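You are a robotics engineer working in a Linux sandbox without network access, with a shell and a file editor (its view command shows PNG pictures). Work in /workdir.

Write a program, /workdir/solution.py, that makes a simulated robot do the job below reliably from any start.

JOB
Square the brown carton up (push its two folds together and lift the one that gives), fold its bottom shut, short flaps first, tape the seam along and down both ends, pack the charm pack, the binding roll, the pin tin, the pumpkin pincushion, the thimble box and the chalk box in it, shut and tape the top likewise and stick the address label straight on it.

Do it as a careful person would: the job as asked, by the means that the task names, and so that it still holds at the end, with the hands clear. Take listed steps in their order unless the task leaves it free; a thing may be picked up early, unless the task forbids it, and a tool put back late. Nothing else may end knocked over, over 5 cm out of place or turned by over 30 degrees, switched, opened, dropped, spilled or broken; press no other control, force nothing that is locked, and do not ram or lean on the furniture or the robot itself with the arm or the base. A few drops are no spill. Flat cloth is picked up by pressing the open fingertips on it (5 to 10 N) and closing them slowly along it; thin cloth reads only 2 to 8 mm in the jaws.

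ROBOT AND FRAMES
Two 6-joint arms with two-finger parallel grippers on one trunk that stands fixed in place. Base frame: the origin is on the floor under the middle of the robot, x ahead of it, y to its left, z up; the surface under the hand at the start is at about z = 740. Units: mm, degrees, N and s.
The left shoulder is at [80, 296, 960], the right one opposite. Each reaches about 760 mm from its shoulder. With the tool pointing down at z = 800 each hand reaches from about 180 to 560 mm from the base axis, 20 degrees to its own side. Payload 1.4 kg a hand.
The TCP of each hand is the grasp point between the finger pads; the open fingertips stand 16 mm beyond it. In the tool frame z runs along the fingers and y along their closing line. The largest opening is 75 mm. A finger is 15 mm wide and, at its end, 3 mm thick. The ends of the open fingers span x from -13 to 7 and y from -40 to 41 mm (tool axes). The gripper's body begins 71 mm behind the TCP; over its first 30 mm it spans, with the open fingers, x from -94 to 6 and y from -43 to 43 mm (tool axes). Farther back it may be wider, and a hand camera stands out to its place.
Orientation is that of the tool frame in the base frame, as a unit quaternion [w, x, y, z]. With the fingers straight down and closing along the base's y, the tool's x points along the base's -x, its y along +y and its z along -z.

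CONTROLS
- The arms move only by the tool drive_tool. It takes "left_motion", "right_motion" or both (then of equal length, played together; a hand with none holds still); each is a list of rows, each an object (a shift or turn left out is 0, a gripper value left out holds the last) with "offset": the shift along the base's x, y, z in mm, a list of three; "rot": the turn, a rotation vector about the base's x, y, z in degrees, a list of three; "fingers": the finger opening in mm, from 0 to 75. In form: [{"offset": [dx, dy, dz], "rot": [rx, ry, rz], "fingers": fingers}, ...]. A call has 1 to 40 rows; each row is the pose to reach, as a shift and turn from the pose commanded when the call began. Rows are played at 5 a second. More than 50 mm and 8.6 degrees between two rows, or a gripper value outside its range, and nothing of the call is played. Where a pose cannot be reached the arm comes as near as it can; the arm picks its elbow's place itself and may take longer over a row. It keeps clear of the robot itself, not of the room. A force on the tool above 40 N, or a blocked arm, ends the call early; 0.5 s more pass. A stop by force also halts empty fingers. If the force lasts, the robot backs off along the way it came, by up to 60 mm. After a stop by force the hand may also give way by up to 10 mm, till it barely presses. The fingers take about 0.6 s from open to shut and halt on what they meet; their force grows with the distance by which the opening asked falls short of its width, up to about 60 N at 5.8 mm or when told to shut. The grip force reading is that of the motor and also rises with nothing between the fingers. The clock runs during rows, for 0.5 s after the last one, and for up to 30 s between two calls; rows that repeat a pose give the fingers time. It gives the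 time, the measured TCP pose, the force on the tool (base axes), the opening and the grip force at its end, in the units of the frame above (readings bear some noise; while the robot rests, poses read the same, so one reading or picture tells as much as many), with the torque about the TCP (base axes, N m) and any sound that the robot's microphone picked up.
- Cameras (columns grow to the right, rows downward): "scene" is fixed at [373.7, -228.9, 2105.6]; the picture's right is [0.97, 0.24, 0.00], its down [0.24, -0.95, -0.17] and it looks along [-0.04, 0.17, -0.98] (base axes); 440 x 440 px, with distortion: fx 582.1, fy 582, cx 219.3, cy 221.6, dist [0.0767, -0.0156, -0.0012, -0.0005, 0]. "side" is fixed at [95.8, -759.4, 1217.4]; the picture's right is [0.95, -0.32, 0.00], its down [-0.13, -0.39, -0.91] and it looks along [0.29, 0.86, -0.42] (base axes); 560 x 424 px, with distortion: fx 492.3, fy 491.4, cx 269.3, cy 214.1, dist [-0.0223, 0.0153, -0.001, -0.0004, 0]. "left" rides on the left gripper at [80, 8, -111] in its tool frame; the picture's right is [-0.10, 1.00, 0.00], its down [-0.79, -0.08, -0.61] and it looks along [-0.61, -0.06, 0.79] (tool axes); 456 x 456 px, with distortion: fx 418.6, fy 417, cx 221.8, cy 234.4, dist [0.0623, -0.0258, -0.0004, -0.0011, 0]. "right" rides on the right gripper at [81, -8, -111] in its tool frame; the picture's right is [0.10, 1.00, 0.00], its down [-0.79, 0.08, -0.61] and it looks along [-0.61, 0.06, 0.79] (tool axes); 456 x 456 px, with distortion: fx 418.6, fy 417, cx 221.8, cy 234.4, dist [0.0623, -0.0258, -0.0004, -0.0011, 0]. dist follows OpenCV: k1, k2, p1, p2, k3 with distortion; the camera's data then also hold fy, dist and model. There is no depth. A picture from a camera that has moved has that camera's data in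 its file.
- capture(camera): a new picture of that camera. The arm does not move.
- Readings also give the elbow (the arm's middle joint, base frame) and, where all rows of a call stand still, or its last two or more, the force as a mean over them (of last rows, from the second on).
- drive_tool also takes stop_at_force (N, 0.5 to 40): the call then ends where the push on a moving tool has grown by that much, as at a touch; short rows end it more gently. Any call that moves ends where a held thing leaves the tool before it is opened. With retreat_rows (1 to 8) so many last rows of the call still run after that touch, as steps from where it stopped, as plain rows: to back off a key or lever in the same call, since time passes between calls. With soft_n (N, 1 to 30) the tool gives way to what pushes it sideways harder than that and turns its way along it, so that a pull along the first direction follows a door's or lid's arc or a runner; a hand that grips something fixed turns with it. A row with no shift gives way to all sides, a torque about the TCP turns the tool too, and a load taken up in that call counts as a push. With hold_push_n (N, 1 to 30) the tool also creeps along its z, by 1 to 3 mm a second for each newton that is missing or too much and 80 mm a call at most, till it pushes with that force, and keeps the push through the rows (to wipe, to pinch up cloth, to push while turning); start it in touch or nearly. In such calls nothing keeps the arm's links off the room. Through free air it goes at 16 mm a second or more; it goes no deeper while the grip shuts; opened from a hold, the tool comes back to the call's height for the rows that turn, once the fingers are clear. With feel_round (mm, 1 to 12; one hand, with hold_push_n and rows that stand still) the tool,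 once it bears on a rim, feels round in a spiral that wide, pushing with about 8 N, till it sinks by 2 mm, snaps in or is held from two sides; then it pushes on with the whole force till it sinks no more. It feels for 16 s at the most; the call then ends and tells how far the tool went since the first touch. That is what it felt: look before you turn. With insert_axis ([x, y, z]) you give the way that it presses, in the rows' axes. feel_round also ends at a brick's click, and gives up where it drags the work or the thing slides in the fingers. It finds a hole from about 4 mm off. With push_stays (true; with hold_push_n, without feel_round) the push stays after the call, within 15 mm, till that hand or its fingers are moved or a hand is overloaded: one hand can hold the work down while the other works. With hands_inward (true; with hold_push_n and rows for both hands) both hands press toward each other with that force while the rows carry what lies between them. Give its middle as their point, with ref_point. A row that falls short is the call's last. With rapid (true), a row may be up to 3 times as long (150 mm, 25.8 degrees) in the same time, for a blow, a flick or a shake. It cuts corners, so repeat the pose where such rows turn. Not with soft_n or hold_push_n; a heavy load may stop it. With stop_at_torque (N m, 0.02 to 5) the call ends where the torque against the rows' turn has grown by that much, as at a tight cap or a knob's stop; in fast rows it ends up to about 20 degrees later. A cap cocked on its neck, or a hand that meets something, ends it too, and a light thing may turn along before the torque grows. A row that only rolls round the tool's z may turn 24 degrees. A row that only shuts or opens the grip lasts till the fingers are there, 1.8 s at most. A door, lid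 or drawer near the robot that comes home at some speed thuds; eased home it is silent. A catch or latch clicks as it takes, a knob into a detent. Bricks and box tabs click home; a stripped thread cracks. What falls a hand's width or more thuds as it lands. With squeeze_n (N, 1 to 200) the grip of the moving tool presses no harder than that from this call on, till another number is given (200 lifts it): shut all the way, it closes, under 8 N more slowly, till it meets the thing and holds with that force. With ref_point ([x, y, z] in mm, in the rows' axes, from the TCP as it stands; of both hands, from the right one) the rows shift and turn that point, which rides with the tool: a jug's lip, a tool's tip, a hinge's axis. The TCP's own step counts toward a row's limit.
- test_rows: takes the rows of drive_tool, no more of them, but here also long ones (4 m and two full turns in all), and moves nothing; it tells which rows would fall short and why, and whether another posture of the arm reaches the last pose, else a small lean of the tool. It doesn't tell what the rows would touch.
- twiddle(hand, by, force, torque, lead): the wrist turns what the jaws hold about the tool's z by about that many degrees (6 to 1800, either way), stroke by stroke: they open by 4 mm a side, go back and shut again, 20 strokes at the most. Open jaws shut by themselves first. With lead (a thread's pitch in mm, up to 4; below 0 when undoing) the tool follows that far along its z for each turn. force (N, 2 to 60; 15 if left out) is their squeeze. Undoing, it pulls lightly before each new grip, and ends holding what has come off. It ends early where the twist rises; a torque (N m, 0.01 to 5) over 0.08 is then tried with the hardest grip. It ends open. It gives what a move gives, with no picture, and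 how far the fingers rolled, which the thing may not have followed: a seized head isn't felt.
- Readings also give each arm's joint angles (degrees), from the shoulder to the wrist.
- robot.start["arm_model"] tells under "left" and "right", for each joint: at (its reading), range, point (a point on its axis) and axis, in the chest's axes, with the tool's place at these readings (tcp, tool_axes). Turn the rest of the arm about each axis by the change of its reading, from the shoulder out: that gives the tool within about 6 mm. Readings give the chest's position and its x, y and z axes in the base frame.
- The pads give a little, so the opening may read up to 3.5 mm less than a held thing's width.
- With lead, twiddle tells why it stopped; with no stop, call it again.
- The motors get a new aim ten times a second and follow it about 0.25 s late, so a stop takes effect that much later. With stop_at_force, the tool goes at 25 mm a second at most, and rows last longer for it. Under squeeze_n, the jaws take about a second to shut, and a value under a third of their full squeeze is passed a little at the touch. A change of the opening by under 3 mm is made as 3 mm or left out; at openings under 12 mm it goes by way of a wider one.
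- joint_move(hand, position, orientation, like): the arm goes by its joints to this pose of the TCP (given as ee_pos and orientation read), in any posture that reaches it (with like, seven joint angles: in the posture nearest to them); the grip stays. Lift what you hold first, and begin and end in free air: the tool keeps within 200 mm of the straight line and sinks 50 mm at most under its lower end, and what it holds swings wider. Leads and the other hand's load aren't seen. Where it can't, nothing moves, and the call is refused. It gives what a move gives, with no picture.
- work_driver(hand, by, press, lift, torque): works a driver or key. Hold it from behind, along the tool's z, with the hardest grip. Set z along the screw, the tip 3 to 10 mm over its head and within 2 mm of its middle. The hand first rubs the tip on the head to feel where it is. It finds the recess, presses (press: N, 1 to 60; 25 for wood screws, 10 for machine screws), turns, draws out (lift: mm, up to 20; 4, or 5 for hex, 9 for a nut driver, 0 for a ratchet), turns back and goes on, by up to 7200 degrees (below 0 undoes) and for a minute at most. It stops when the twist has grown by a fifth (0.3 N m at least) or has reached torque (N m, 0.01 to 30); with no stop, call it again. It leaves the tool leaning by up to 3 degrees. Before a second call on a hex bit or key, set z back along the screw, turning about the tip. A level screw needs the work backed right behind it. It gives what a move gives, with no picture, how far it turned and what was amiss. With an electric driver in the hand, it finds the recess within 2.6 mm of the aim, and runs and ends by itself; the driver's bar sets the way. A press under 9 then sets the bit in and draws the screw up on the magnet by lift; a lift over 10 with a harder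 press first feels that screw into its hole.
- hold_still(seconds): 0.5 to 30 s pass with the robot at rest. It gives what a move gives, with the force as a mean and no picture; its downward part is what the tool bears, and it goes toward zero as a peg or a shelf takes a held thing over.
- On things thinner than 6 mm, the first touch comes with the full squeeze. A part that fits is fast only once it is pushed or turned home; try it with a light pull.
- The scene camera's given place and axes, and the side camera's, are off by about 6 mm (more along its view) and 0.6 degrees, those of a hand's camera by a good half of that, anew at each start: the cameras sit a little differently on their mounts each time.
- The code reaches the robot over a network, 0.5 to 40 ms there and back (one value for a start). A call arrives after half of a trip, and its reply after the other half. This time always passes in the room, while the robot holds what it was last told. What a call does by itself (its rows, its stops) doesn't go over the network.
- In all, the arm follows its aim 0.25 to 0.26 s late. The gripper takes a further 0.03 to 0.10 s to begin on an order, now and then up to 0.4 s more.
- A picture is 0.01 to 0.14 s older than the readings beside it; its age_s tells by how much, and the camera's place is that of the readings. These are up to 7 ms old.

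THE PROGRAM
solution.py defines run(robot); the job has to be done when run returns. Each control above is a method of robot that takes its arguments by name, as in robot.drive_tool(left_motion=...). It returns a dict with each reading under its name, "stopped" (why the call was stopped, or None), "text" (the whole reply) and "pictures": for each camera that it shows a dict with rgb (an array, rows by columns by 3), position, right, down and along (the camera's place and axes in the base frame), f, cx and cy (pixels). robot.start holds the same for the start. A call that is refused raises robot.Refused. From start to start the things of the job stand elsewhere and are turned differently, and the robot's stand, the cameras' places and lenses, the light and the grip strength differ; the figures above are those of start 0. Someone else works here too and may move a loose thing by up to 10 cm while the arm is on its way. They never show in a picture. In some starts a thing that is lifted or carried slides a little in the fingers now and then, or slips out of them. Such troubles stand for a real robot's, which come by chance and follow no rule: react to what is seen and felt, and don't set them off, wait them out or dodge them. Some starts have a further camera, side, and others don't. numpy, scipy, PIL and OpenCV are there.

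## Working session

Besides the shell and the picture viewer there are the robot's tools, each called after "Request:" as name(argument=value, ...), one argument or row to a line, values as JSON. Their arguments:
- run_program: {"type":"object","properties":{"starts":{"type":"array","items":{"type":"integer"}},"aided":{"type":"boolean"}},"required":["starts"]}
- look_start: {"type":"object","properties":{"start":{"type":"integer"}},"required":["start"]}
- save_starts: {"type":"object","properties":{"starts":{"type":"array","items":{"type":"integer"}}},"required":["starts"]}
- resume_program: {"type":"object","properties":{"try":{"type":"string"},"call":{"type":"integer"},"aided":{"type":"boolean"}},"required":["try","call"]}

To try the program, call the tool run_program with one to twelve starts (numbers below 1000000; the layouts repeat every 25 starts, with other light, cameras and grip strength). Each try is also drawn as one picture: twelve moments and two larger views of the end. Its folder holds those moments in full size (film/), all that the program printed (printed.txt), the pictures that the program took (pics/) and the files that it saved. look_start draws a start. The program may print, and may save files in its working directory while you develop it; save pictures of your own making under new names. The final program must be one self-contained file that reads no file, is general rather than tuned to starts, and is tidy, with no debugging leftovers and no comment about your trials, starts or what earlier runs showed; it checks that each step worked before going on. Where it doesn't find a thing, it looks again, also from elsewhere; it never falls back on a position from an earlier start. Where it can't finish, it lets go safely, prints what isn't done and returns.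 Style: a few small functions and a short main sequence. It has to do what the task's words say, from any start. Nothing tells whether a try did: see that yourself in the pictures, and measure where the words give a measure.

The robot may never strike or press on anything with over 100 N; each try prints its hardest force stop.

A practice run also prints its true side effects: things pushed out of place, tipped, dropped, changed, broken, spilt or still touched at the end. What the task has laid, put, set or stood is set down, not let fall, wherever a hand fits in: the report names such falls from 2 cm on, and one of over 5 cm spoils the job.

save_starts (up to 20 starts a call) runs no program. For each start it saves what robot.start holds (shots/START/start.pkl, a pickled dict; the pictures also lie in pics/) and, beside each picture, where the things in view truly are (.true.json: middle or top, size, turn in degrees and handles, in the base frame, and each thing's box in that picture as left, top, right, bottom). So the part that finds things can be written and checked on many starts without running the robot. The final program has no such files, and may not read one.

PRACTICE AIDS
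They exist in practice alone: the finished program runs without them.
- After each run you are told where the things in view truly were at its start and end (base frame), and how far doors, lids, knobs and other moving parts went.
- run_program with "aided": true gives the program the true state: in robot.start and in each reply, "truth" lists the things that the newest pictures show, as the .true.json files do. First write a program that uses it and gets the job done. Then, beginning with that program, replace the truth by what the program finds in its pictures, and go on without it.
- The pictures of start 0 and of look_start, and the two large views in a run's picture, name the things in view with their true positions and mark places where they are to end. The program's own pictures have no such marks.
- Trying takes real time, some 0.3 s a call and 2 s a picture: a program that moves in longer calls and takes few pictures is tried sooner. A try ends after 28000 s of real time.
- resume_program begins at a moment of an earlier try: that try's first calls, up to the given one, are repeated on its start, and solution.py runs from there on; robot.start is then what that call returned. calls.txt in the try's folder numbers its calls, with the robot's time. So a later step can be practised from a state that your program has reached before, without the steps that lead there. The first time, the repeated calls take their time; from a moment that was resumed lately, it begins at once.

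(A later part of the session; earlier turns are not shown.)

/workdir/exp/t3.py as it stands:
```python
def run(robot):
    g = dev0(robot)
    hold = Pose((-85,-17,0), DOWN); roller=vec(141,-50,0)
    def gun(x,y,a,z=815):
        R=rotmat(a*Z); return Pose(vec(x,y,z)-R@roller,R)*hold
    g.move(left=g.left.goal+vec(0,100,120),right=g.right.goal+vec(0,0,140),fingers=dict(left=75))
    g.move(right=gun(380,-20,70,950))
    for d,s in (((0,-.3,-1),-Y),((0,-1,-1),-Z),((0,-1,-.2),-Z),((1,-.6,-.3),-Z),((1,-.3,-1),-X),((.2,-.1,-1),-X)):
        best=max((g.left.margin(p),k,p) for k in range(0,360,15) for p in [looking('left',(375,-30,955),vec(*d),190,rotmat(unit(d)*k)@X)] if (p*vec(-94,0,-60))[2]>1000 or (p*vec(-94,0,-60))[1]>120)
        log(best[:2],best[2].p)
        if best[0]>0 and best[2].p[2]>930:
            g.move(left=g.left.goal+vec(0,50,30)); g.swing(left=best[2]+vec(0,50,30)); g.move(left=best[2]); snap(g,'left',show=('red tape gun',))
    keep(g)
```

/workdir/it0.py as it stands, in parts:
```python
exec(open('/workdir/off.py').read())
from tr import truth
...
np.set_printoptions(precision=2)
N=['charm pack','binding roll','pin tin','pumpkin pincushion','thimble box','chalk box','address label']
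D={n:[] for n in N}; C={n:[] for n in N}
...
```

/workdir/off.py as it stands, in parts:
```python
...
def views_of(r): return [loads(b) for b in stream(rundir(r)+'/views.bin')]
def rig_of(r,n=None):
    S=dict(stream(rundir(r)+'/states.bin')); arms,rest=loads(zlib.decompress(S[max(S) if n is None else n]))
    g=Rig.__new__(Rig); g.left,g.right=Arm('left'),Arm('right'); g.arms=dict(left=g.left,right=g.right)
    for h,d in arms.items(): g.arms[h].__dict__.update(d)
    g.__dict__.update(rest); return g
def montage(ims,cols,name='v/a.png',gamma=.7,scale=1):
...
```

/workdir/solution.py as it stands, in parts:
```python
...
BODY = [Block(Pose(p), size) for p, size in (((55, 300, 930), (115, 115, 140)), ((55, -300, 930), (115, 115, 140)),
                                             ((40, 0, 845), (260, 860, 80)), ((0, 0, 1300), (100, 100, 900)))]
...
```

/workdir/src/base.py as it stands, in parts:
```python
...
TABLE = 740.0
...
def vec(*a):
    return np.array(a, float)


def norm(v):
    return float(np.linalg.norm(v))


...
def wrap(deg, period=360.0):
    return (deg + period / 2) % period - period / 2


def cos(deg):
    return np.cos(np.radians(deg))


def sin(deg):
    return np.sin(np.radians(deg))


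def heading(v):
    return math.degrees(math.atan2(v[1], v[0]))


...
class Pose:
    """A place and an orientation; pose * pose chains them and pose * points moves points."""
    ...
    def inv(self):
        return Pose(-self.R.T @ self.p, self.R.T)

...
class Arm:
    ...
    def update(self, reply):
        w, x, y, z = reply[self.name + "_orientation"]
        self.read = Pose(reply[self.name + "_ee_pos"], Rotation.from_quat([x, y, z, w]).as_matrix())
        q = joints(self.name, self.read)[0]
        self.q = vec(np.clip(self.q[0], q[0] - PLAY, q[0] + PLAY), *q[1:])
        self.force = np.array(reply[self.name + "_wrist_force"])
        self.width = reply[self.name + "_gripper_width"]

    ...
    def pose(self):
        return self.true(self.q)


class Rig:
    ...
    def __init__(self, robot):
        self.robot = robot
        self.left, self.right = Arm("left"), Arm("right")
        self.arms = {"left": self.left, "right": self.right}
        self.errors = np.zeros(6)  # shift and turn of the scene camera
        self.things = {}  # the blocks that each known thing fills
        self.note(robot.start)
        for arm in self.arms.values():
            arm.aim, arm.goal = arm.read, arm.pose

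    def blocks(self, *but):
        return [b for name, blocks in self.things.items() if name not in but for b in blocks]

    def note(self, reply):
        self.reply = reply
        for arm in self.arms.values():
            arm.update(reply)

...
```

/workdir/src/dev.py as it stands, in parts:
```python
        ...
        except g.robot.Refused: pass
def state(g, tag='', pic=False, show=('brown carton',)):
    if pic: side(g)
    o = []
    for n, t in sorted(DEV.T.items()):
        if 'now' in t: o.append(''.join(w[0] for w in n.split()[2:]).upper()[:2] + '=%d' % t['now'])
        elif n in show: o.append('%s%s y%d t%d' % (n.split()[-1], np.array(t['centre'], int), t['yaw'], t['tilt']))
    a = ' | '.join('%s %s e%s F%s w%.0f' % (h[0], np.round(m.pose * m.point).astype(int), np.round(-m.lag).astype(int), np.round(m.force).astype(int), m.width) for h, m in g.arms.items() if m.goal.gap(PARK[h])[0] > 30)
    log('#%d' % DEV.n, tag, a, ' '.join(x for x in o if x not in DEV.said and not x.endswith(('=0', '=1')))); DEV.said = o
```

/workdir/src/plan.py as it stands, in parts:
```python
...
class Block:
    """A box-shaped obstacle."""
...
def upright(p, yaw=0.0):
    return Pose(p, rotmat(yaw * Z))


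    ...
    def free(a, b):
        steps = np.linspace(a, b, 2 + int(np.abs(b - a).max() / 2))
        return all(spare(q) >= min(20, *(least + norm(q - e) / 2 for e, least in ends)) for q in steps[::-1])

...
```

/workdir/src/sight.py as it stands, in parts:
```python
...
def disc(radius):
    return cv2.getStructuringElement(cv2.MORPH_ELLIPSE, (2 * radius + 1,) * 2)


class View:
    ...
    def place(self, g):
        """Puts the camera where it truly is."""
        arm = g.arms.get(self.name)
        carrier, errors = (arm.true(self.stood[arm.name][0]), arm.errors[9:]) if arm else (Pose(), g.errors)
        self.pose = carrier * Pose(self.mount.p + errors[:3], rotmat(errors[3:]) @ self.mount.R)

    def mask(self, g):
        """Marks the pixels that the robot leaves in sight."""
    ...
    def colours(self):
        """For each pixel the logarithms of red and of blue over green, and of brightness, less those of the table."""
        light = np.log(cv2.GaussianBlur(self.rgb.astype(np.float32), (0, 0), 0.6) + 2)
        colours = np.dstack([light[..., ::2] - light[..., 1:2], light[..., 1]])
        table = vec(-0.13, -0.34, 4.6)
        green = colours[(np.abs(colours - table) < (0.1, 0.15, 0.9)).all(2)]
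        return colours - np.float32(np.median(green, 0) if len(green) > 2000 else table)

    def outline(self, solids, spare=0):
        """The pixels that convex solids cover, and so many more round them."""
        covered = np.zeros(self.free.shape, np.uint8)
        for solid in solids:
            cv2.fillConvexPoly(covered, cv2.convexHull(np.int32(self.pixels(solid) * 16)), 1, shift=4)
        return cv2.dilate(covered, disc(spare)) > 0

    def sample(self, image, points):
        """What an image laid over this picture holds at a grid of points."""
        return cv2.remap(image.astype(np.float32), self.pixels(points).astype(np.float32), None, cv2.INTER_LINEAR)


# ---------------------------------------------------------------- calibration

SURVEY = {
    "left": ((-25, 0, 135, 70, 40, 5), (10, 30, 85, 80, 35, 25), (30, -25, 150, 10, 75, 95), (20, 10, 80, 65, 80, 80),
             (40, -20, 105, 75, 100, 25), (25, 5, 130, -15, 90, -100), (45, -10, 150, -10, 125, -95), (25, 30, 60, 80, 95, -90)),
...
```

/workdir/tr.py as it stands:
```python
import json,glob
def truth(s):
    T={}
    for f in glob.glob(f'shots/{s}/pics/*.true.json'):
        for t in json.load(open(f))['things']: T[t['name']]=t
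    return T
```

View /workdir/v/a.png

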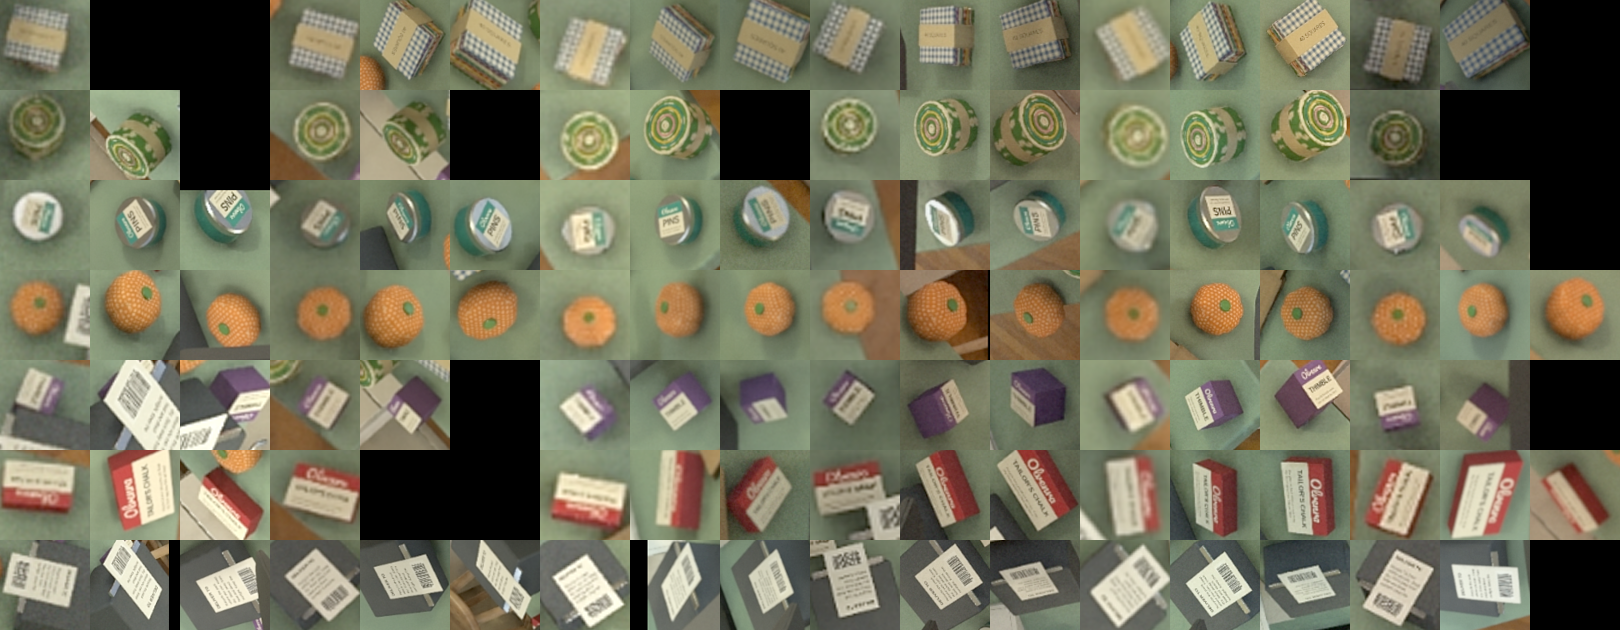

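```bash
cd /workdir; ls runs/012*/ runs/011*/; cat runs/012*/log.txt | cut -c1-200; cat runs/021*/log.txt | cut -c1-200 | head -14
```

```text
runs/011_start0/:
calls.txt
film
film.png
log.txt
pics
pics.pkl
printed.txt
rec.pkl
solution.py

runs/012_start0/:
calls.txt
film
film.png
log.txt
pics
pics.pkl
printed.txt
rec.pkl
solution.py
states.bin
#3  l [325  95 757] e[0 7 1] F[0 6 7] w0 | r [ 326 -271  769] e[ 1 -1  0] F[0 0 0] w20 
       carton[349 -23 742] y-91 t0 BB=0 BW=178 LB=0 LW=2 RB=0 RW=2
#4 push18 l [327  89 758] e[ 2 -1  2] F[ 1 17  7] w0 | r [ 330 -262  772] e[5 6 4] F[  3 -17   0] w20 
       carton[350 -18 742] y-90 t0 BW=177 FB=0 LB=0 LW=2 RB=0 RW=2
#5 lift l [327  89 758] e[ 2 -1  2] F[-1 17  6] w0 | r [ 331 -259  797] e[6 7 4] F[  1 -17   2] w20 
       carton[350 -18 742] y-90 t0 BW=166 FB=0 LB=0 LW=13 RB=0 RW=13
#6 a20 l [327  91 757] e[2 1 1] F[0 6 6] w0 | r [ 327 -258  811] e[2 0 0] F[ 0 -7  0] w20 
       carton[350 -19 743] y-91 t1 BB=0 BW=163 LB=0 LW=16 RB=0 RW=17
#7 a30 l [327  91 757] e[2 1 1] F[0 6 6] w0 | r [ 328 -248  833] e[3 0 1] F[ 0 -5  0] w20 
       carton[350 -19 743] y-90 t1 BB=0 BW=152 LB=0 LT=0 LW=27 RB=0 RW=27
#8 a45 l [327  92 757] e[2 2 1] F[0 3 5] w0 | r [ 327 -230  856] e[ 2 -8 -1] F[ 0 -5  1] w20 
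       carton[350 -19 742] y-91 t0 BB=0 BW=138 LB=0 LT=0 LW=41 RB=0 RW=41
#13 release after 30s l [327  92 757] e[2 2 1] F[0 3 7] w0 | r [ 326 -236  893] e[ 1  0 -1] F[ 1  0 -1] w20 
       carton[350 -20 742] y-91 t0 BW=135 FB=0 LB=0 LT=0 LW=44 RB=0 RW=44
#15 after 30s more l [327  92 757] e[2 2 1] F[1 3 6] w0 | r [ 326 -237  893] e[ 1  0 -1] F[ 0  1 -1] w60 
       carton[350 -20 742] y-91 t0 BW=135 FB=0 LB=0 LT=0 LW=44 RB=0 RW=44
#19  l [327  92 757] e[2 2 1] F[0 3 5] w0 | r [ 343 -213  840] e[-2  1 -2] F[1 0 0] w60 
       carton[350 -20 742] y-91 t0 BB=0 BW=135 LB=0 LW=44 RB=0 RT=0 RW=44
#20 a70 l [327  92 757] e[2 2 1] F[0 3 6] w0 | r [ 344 -158  876] e[-1  6  2] F[ 0 -2 -1] w60 
       carton[350 -20 743] y-91 t0 BB=0 BW=114 LB=0 LW=65 RB=0 RT=0 RW=65
#21 a90 l [327  92 757] e[2 2 1] F[1 4 7] w0 | r [ 348 -116  886] e[3 0 5] F[ 1 -4  4] w60 
       carton[353 -20 743] y-90 t0 BB=0 BW=93 LB=0 LW=86 RB=0 RT=0 RW=86
#22 a105 l [327  92 757] e[2 2 1] F[1 3 2] w0 | r [347 -78 885] e[2 3 9] F[-2 -4  7] w59 
       carton[352 -23 743] y-90 t1 BW=73 LB=0 LT=4 LW=106 RB=0 RT=0 RW=106
#24  l [327  92 757] e[2 2 1] F[1 3 2] w0 | r [347 -78 885] e[2 3 9] F[-2 -4  7] w59 
       carton[352 -23 743] y-90 t1 BB=0 BW=73 LB=0 LT=4 LW=106 RB=0 RT=0 RW=106
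#26 left away l [324 260 906] e[-1  0  0] F[0 0 0] w0 | r [348 -75 881] e[3 6 5] F[0 0 8] w59 
       carton[352 -24 742] y-90 t0 BB=0 BT=0 BW=70 FB=0 FT=0 RB=0 RT=0 RW=109
#27 a120 l [324 260 906] e[-1  0  0] F[-1  0  0] w0 | r [349 -40 864] e[4 8 3] F[-1  0  3] w59 
       carton[352 -24 742] y-90 t0 BB=0 BT=0 BW=52 FB=0 FT=0 RB=0 RT=0 RW=127
#28 a135 l [324 260 906] e[-1  0  0] F[0 0 0] w0 | r [348 -17 856] e[ 3  3 17] F[-1 -4 10] w58 
       carton[354 -17 742] y-91 t0 BB=0 BT=0 BW=45 FB=0 RB=0 RT=0 RW=135
#29 a145 l [324 260 906] e[-1  0  0] F[0 0 0] w0 | r [351   5 857] e[ 6  9 36] F[ 1 -4 17] w61 
       carton[356   6 742] y-92 t0 BB=0 BT=0 BW=45 FB=0 FT=0 RB=0 RT=0 RW=135
#31  l [324 260 906] e[-1  0  0] F[0 0 0] w0 | r [351   5 857] e[ 6  9 36] F[ 1 -4 17] w61 
       carton[356   6 742] y-92 t0 BB=0 BT=0 BW=45 FB=0 RB=0 RT=0 RW=135
#33  l [324 260 906] e[-1  0  0] F[ 0 -1  0] w0 | r [ 346 -116  959] e[ 1  1 -2] F[1 0 0] w61 
       carton[352 -23 742] y-93 t0 BB=0 BT=0 BW=92 LW=87 RB=0 RT=0 RW=87
(30, 30, -1) 20.737403941271253
#53 under l [325 260 906] e[0 0 0] F[-1 0 0] w0 | r [279 -30 889] e[0 0 1] F[-2 0 2] w50 
#54 hooked l [325 260 906] e[0 0 0] F[0 0 0] w0 | r [380 -35 978] e[-1 1 -2] F[0 0 -2] w50 carton[405 -23 787] y-94 t23 BW=94 LW=85 RW=85
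#55 gripped l [325 260 906] e[0 0 0] F[-1 1 0] w0 | r [381 -36 977] e[0 0 -3] F[0 1 0] w3 carton[397 -22 801] y-95 t30
#56  l [325 260 906] e[0 0 0] F[-1 0 -1] w0 | r [379 -38 983] e[-2 -2 -12] F[-1 1 -1] w3 carton[393 -28 806] y-95 t30
#57  l [325 260 906] e[0 0 0] F[0 0 0] w0 | r [385 -83 1015] e[-3 -2 -4] F[-2 -1 -2] w3 carton[290 -94 864] y-77 t67 BB=-2
#58  l [325 260 906] e[0 0 0] F[0 0 0] w0 | r [387 -83 1004] e[-1 -1 0] F[1 1 2] w3 carton[292 -94 855] y-76 t68 BB=-1
#59  l [325 260 906] e[0 0 0] F[0 0 0] w0 | r [387 -83 1004] e[-1 -1 0] F[1 1 2] w3 
#62  l [325 260 906] e[0 0 0] F[0 0 0] w0 | r [469 -60 1024] e[-1 -1 1] F[-1 0 0] w35 carton[332 -88 861] y-77 t90 BW=95
  #63 drive_tool None ['right hand out of reach, approached as far as the arm can: row 7 (row 7: joint 4 at its end (1 is at the shoulder); short by 5.0 mm and 3.0 degrees)']
  #64 drive_tool None ['right hand out of reach, approached as far as the arm can: row 2 (row 2: joint 4 at its end (1 is at the shoulder); short by 3.0 mm and 3.0 degrees)']
  #65 drive_tool None ['right hand out of reach, approached as far as the arm can: row 4 (row 4: joint 4 at its end (1 is at the shoulder); short by 4.0 mm and 4.0 degrees)']
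#65 f0 l [366 111 969] e[1 0 -1] F[-1 0 0] w0 | r [446 -163 992] e[1 11 0] F[1 1 1] w0 
#66 f20 l [375 22 975] e[-1 2 0] F[0 1 -1] w0 | r [425 -148 977] e[1 12 3] F[1 0 0] w0 carton[334 -97 861] y-77 t90 LW=84 RW=84
```

```bash
cd /workdir; python3 - <<'E'
s=open('src/sight.py').read()
s=s.replace('''

# ---------------------------------------------------------------- calibration
''','''

def like(colour, tolerance):
    """A tone: it rates colours from 1 near this one down to -1 beyond the tolerance."""
    def tone(colours):
        return np.clip(2.5 * (1 - np.linalg.norm((colours - np.float32(colour)) / np.float32(tolerance), axis=2)), -1, 1)
    return tone


GRID = np.dstack([*np.mgrid[100:1000:4.0, -900:500:4.0], np.full((225, 350), TABLE)])  # the table's plane


def spot(views, tone, shape, height, yaws, hidden=(), within=True):
    """Where on the table a shape best covers a tone, as x, y and yaw, and how well, up to 1."""
    total, count = 0, 0.3
    for view in views:
        shown = view.sample(view.free & ~view.outline(hidden, 1), GRID + height * Z)
        total, count = total + shown * tone(view.sample(view.colours, GRID + height * Z)), count + shown
    ratings = []
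    for yaw in yaws:
        stamp = np.zeros((111, 111), np.float32)
        for solid in shape((0, 0, yaw)):
            cv2.fillConvexPoly(stamp, cv2.convexHull(np.int32(solid[:, 1::-1] / 4 + 55.5)), 1)
        ratings.append(np.where(within, cv2.filter2D(total / count, -1, stamp / stamp.sum()), -1))
    k, i, j = np.unravel_index(np.argmax(ratings), np.shape(ratings))
    return vec(*GRID[i, j, :2], yaws[k]), ratings[k][i, j]


class Pane:
    """The part of a picture round some solids, as a tone at an even scale."""

    def __init__(self, view, tone, solids, hidden, margin, grain):
        points = np.concatenate(solids)
        size = max(100, (points.mean(0) - view.pose.p) @ view.pose.R[:, 2]) / view.lens[0, 0]
        pixels, end = view.pixels(points), np.array(view.free.shape[::-1])
        self.low = np.clip(pixels.min(0) - margin / size, 0, end - 4).astype(int)
        high = np.clip(pixels.max(0) + margin / size, self.low + 4, end).astype(int)
        self.view, self.zoom = view, size / grain
        tones = (tone(view.colours) * (view.free & ~view.outline(hidden, 1)))[self.low[1]:high[1], self.low[0]:high[0]]
        self.tones = cv2.resize(np.float32(tones), None, fx=self.zoom, fy=self.zoom)

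    def cover(self, solids):
        covered = np.zeros(self.tones.shape, np.uint8)
        for corners in np.int32(((self.view.pixels(solids) - self.low + 0.5) * self.zoom - 0.5) * 16):
            cv2.fillConvexPoly(covered, cv2.convexHull(corners), 1, shift=4)
        return covered

    def score(self, solids):
        covered = self.cover(solids)
        return cv2.mean(self.tones, covered)[0] * cv2.countNonZero(covered)

    def faults(self, solids):
        """The pixels that speak against an outline, and those along it."""
        covered = self.cover(solids)
        wrong = np.where(covered, self.tones < 0, cv2.dilate(covered, disc(10)) * (self.tones > 0))
        return vec(wrong.sum(), ((covered > cv2.erode(covered, disc(1))) & (self.tones != 0)).sum())


def fit(views, tone, shape, start, spread, hidden=(), grain=1.0):
    """The numbers near start with which a shape's outline best covers a tone, and the mm by which it is still off."""
    start, spread = np.array(start, float), np.array(spread, float)
    panes = [Pane(view, tone, shape(start), hidden, 25 + 3 * spread[0], grain) for view in views]
    panes = sorted(panes, key=lambda pane: -pane.faults(shape(start))[1])[:4]
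    rng, middle, scatter = np.random.default_rng(0), np.zeros(len(start)), np.eye(len(start))
    for _ in range(10 + 3 * np.count_nonzero(spread)):
        steps = rng.multivariate_normal(0 * middle, scatter, 24)
        scores = [sum(pane.score(solids) for pane in panes) - 5 * x @ x for x in middle + steps for solids in [shape(start + x * spread)]]
        steps = steps[np.argsort(scores)[-6:]]
        middle, scatter = middle + steps.mean(0), 0.6 * scatter + 0.4 * steps.T @ steps / 6
    numbers = start + middle * spread
    wrong, rim = sum(pane.faults(shape(numbers)) for pane in panes)
    return numbers, grain * wrong / rim if rim > 100 else np.inf


# ---------------------------------------------------------------- calibration
''')
open('src/sight.py','w').write(s)
E
cat > src/things.py <<'E'


# ---------------------------------------------------------------- the things on the table

BARE = like((0, 0.01, -0.1), (0.085, 0.16, 1.6))
BROWN = like((0.37, -0.2, 0), (0.17, 0.19, 9))
RED = like((1.1, 0.1, 0), (0.62, 0.3, 9))
SLATE = like((0.11, 0.3, -1.1), (0.13, 0.22, 0.95))
WHITE = like((0.17, 0.17, 0.65), (0.17, 0.25, 0.7))
ROUND = np.array([(cos(a), sin(a), z) for z in (-1, 1) for a in range(0, 360, 30)])
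SQUARE = np.tile(CUBE, (3, 1))
PLUMP = np.array([(r * cos(a), r * sin(a), z) for r, z in ((0.6, -1), (0.95, -0.5), (0.95, 0.2), (0.6, 0.75)) for a in range(0, 360, 30)])
GOODS = {  # form, size, mean colour
    "pumpkin pincushion": (PLUMP, (51, 51, 32), (0.6, -0.42)),
    "chalk box": (CUBE, (66, 42, 20), (0.5, 0.12)),
    "thimble box": (CUBE, (36, 36, 32), (0.31, 0.34)),
    "binding roll": (ROUND, (52, 52, 38), (0.06, -0.26)),
    "charm pack": (CUBE, (55, 55, 24), (0.22, 0.04)),
    "pin tin": (ROUND, (50, 50, 21), (0.03, 0.13))}


def placed(numbers):
    """The frame on the table at an x, a y and a yaw."""
    return upright((*numbers[:2], TABLE), numbers[2])


def part(form, centre, size):
    return form * np.array(size) / 2 + centre


def rigid(*parts):
    """The shape of a thing that is made of these convex parts."""
    return lambda numbers: placed(numbers) * np.array(parts)


FLAT = rigid(part(CUBE, (0, 70, 3), (242, 200, 6)), part(CUBE, (0, -70, 10), (242, 200, 5)), part(CUBE, (0, 0, 4), (234, 338, 6)))
GUN = rigid(part(SQUARE, (-90.5, -17, 29), (127, 22, 30)), part(ROUND, (34, 10, 54), (72, 72, 2)))
FEEDER = rigid(part(CUBE, (37.5, 0, 37), (118, 120, 74)))
LABEL = rigid(part(CUBE, (0, 0, 75), (90, 56, 0.4)))


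def gun_blocks(gun):
    return [Block(gun * Pose(p), size) for p, size in (((-90, -17, 22), (128, 24, 44)), ((34, 10, 29), (108, 80, 58)),
                                                       ((34, 10, 29), (80, 108, 58)), ((117, -22, 28), (76, 82, 56)))]


def solids(blocks):
    return [block.corners for block in blocks]


def filled(colours):
    """The tone of anything but bare table."""
    return cv2.morphologyEx(-BARE(colours), cv2.MORPH_CLOSE, disc(2))


def map_table(g, views):
    """Notes where the table is, and as clutter whatever stands on it that is not known."""
    bare, seen = False, False
    for view in views:
        bare |= view.sample(view.free & (filled(view.colours) < 0), GRID) > 0.5
        seen |= view.sample(view.free & ~view.outline(solids(g.blocks("clutter") + BODY[2:3]), 4), GRID) > 0.99
    if g.table is None:
        wide = cv2.morphologyEx(np.uint8(bare), cv2.MORPH_OPEN, disc(2))
        count, numbers, stats, _ = cv2.connectedComponentsWithStats(wide)
        g.table = cv2.fillConvexPoly(0 * wide, cv2.convexHull(cv2.findNonZero(wide * (stats[numbers, 4] > 500))), 1)
    g.clutter = np.where(seen | bare, ~bare, g.clutter) & (cv2.erode(g.table, disc(2)) > 0)
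    lumps = cv2.morphologyEx(np.uint8(g.clutter), cv2.MORPH_OPEN, disc(2))
    g.things["clutter"] = []
    for j, i, wide, deep, area in cv2.connectedComponentsWithStats(lumps)[2][1:]:
        height = 270 if min(wide, deep) > 25 and area > 2500 else 40
        g.things["clutter"].append(Block(Pose(GRID[i, j] + vec(2 * deep - 2, 2 * wide - 2, height / 2)), (4 * deep, 4 * wide, height)))


def find(g, views, name, tone, shape, height, yaws, worst, coarse=None):
    """The x, y and yaw of a thing, or None if the pictures do not show it."""
    hidden = solids(g.blocks(name, "clutter"))
    numbers, rating = spot(views, coarse or tone, shape, height, yaws, hidden, g.table)
    numbers, off = fit(views, tone, shape, numbers, (6, 6, 6 * (len(yaws) > 1)), hidden, 0.6)
    log(name, numbers, "%.2f" % rating, off)
    return numbers if rating > 0 and off < worst else None


def find_flat(g, views):
    """The frame of the flat carton, with y toward the fold where its short panel lies on top."""
    numbers = find(g, views, "carton", BROWN, FLAT, 8, range(-90, 90, 6), 4)
    if numbers is not None:
        slots = np.array([[(x, y + d, 10) for x in (-105, -85, -65, 65, 85, 105) for y in (30, -30)] for d in range(-6, 7)])
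        darkest = views[0].sample(views[0].colours[..., 2], placed(numbers) * slots).min(0).reshape(-1, 2).mean(0)
        flat = placed(numbers + 180 * Z * darkest.argmin())
        g.things["carton"] = [Block(flat * Pose(6 * Z), (242, 340, 12))]
        return flat


def find_gun(g, views):
    """The frame of the tape gun, with x from its handle to its roller."""
    numbers = find(g, views, "gun", RED, GUN, 48, range(0, 360, 8), 4)
    if numbers is not None:
        g.things["gun"] = gun_blocks(placed(numbers))
        return placed(numbers)


def find_label(g, views):
    """The frame under the label, with x from its free end onto the feeder."""
    hidden = solids(g.blocks("label", "clutter"))
    feeder = placed(spot(views, SLATE, FEEDER, 74, range(0, 90, 10), hidden, g.table)[0]) * (37.5 * X)
    numbers, _ = spot(views, WHITE, LABEL, 75, range(0, 180, 8), hidden, np.linalg.norm(GRID - feeder, axis=2) < 70)
    numbers, off = fit(views, WHITE, LABEL, numbers, (5, 5, 5), (), 0.5)
    log("label", numbers, off)
    if off < 4:
        label = placed(numbers + 180 * Z * ((placed(numbers).inv() * feeder)[0] < 0))
        g.things["label"] = [Block(label * Pose((37.5, 0, 38)), (118, 120, 76)), Block(label * Pose(75 * Z), (90, 56, 2))]
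        return label


def find_good(g, views, name):
    """The frame under one of the goods."""
    form, size, colour = GOODS[name]

    def coarse(colours):
        return (1 - np.linalg.norm(cv2.GaussianBlur(colours[..., :2], (0, 0), 2.5) - np.float32(colour), axis=2) / (0.12 + 0.3 * norm(colour))).clip(-1) + (filled(colours) - 1) / 3

    shape = rigid(part(form, size[2] / 2 * Z, size))
    numbers = find(g, views, name, filled, shape, size[2] - 4, range(0, 180, 10) if form is CUBE else (0,), 4, coarse)
    if numbers is not None:
        g.things[name] = [Block(placed(numbers) * Pose(size[2] / 2 * Z), size)]
        return placed(numbers)
E
python3 - <<'E'
s=open('/workdir/src/base.py').read()
s=s.replace('''        self.note(robot.start)''','''        self.table, self.clutter = None, False  # maps of the table and of the unknown things on it
        self.note(robot.start)''')
open('/workdir/src/base.py','w').write(s)
E
cat > p1.py <<'E'
exec(open('/workdir/off.py').read())
from tr import truth
def log(*a): global LAST; LAST=a
ims=[]
for r in sys.argv[1:]:
    g=rig_of(r); V=views_of(r)[:17]; T=truth(int(r.split('_')[1])%25); g.table=None; g.clutter=False; g.things={}; t0=time.time()
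    for v in V: T.update(v.truth); v.place(g); v.mask(g)
    map_table(g,V); o=r
    for n,f in [('brown carton',find_flat),('red tape gun',find_gun),('address label',find_label)]+[(n,functools.partial(find_good,name=n)) for n in GOODS]:
        P=f(g,V); t=T.get(n); o+='\n  %s '%n.split()[-1][:5]
        if P is None: o+='NONE'
        elif t:
            p=P*vec(0,70*(n=='brown carton'),0); o+='%s %.1f'%((p-t['centre'])[:2],wrap(heading(P.R[:,0])-t['yaw']-90*(n[0] in'ab'),90 if n in GOODS else 360))
        o+=' (%s %.1f)'%(LAST[2] if len(LAST)>3 else '',LAST[-1])
    map_table(g,V); print(re.sub(r'\s+',' ',o),'%.0fs'%(time.time()-t0))
    im=V[0].sample(V[0].rgb,GRID)*(.5+.5*g.table[...,None]); im=np.ascontiguousarray(im.astype('uint8'))
    for n,bs in g.things.items():
        for b in bs: cv2.polylines(im,[cv2.convexHull(np.int32((b.corners-GRID[0,0])[:,1::-1]/4+.5))],1,(255,0,0) if n=='clutter' else (255,255,0))
    ims.append(im[::-1,::-1])
montage(ims,3)
E
python3 p1.py 057_{0,1,3,7,15,22}
```

```text
057_0 carto [-8.3 1.2] 0.5 (0.90 3.1) gun [-3.2 2.6] 0.1 (0.55 3.2) label NONE ( 4.8) pincu NONE (0.61 6.7) box [-8.8 5.2] 0.3 (0.19 3.5) box NONE (0.32 4.6) roll [-10.2 6.3] 7.0 (0.52 2.8) pack NONE (0.69 5.0) tin [-9.3 3.9] 0.0 (0.51 2.0) 8s
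057_1 carto [-6.1 -5.7] -0.7 (0.86 3.8) gun [-5.9 -8.5] -0.9 (0.64 2.5) label NONE ( 5.7) pincu NONE (0.49 6.3) box [-10.8 -9.6] 2.1 (0.31 4.0) box NONE (0.27 5.9) roll NONE (0.31 4.2) pack NONE (0.76 5.9) tin [-9.5 -6.1] -5.0 (0.51 2.1) 9s
057_3 carto NONE (0.90 4.5) gun [-0. 0.4] 0.2 (0.56 2.9) label [-3.2 2.7] 0.5 ( 2.7) pincu NONE (0.55 5.1) box [-3.8 1.9] -0.5 (0.20 1.9) box [-5.9 2. ] -0.3 (0.36 3.7) roll [-1. 3.6] -35.0 (0.54 3.4) pack NONE (0.70 6.4) tin [-1.3 2.5] -20.0 (0.44 1.7) 8s
057_7 carto [-5.1 -4.9] 0.1 (0.89 2.9) gun [-3.2 -7. ] -0.5 (0.51 3.5) label NONE ( inf) pincu NONE (0.68 6.6) box [-1.5 -0.1] -0.8 (0.40 3.6) box [-4.3 -3.8] 3.9 (0.29 3.1) roll [-3.5 -5.6] -35.0 (0.41 2.9) pack [ 375.2 -804.8] 2.9 (0.67 3.6) tin NONE (0.43 6.1) 8s
057_15 carto [-7.4 -2.4] -0.5 (0.87 3.0) gun [-5.2 2.3] 1.5 (0.53 2.8) label NONE ( inf) pincu NONE (0.43 5.2) box [-8.4 2.3] 0.7 (0.14 2.7) box [-9.3 0.8] 1.4 (0.37 2.6) roll NONE (0.47 5.1) pack NONE (0.73 6.3) tin NONE (0.49 6.6) 7s
057_22 carto [-8.9 -5.7] 0.2 (0.90 3.6) gun [-7. -7.1] 2.8 (0.61 2.8) label NONE ( inf) pincu NONE (0.60 7.2) box [-9.1 -4.2] -1.2 (0.12 3.2) box [-10.7 -3.7] -1.0 (0.29 1.0) roll [-6.6 -4.7] -45.0 (0.61 2.2) pack NONE (0.73 6.5) tin [-12.4 -4.5] 30.0 (0.32 3.6) 8s
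```

View /workdir/v/a.png

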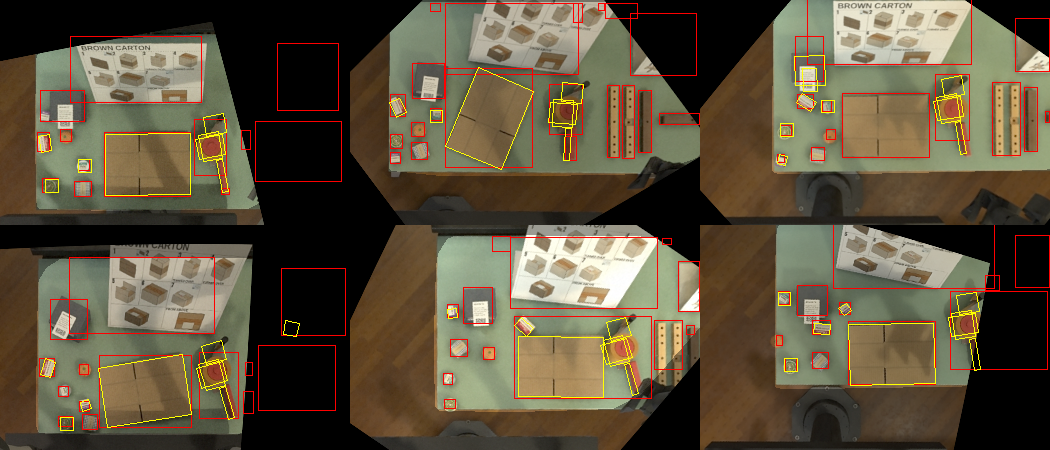

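```bash
cd /workdir; ls; wc -l src/*.py exp/*.py
```

```text
__pycache__
ba0.py
ba1.py
ca1.py
ca2.py
ca3.py
cam.py
crop
exp
grid.py
it0.py
lay.py
lay2.py
lg
mk
mont.py
off.py
p1.py
pics
pl1.py
pl2.py
pl3.py
pl4.py
pl5.py
runs
shots
show
solution.py
src
src_old
start0
tr.py
v
  300 src/base.py
   56 src/dev.py
   52 src/dev0.py
  148 src/plan.py
  218 src/sight.py
  126 src/things.py
    4 exp/c1.py
   28 exp/f1.py
   33 exp/f2.py
   17 exp/f3.py
    9 exp/f4.py
    8 exp/f5.py
   40 exp/f6.py
   45 exp/f7.py
   25 exp/f8.py
   18 exp/l1.py
   14 exp/l2.py
   46 exp/lib1.py
    9 exp/shape.py
   40 exp/sq.py
   27 exp/t1.py
   32 exp/t10.py
   17 exp/t2.py
   14 exp/t3.py
   23 exp/t4.py
   28 exp/t5.py
   17 exp/t6.py
   14 exp/t7.py
   31 exp/t8.py
   25 exp/t9.py
   21 exp/u1.py
    9 exp/u2.py
   25 exp/u3.py
   19 exp/u4.py
   16 exp/u5.py
   14 exp/u6.py
 1568 total
```

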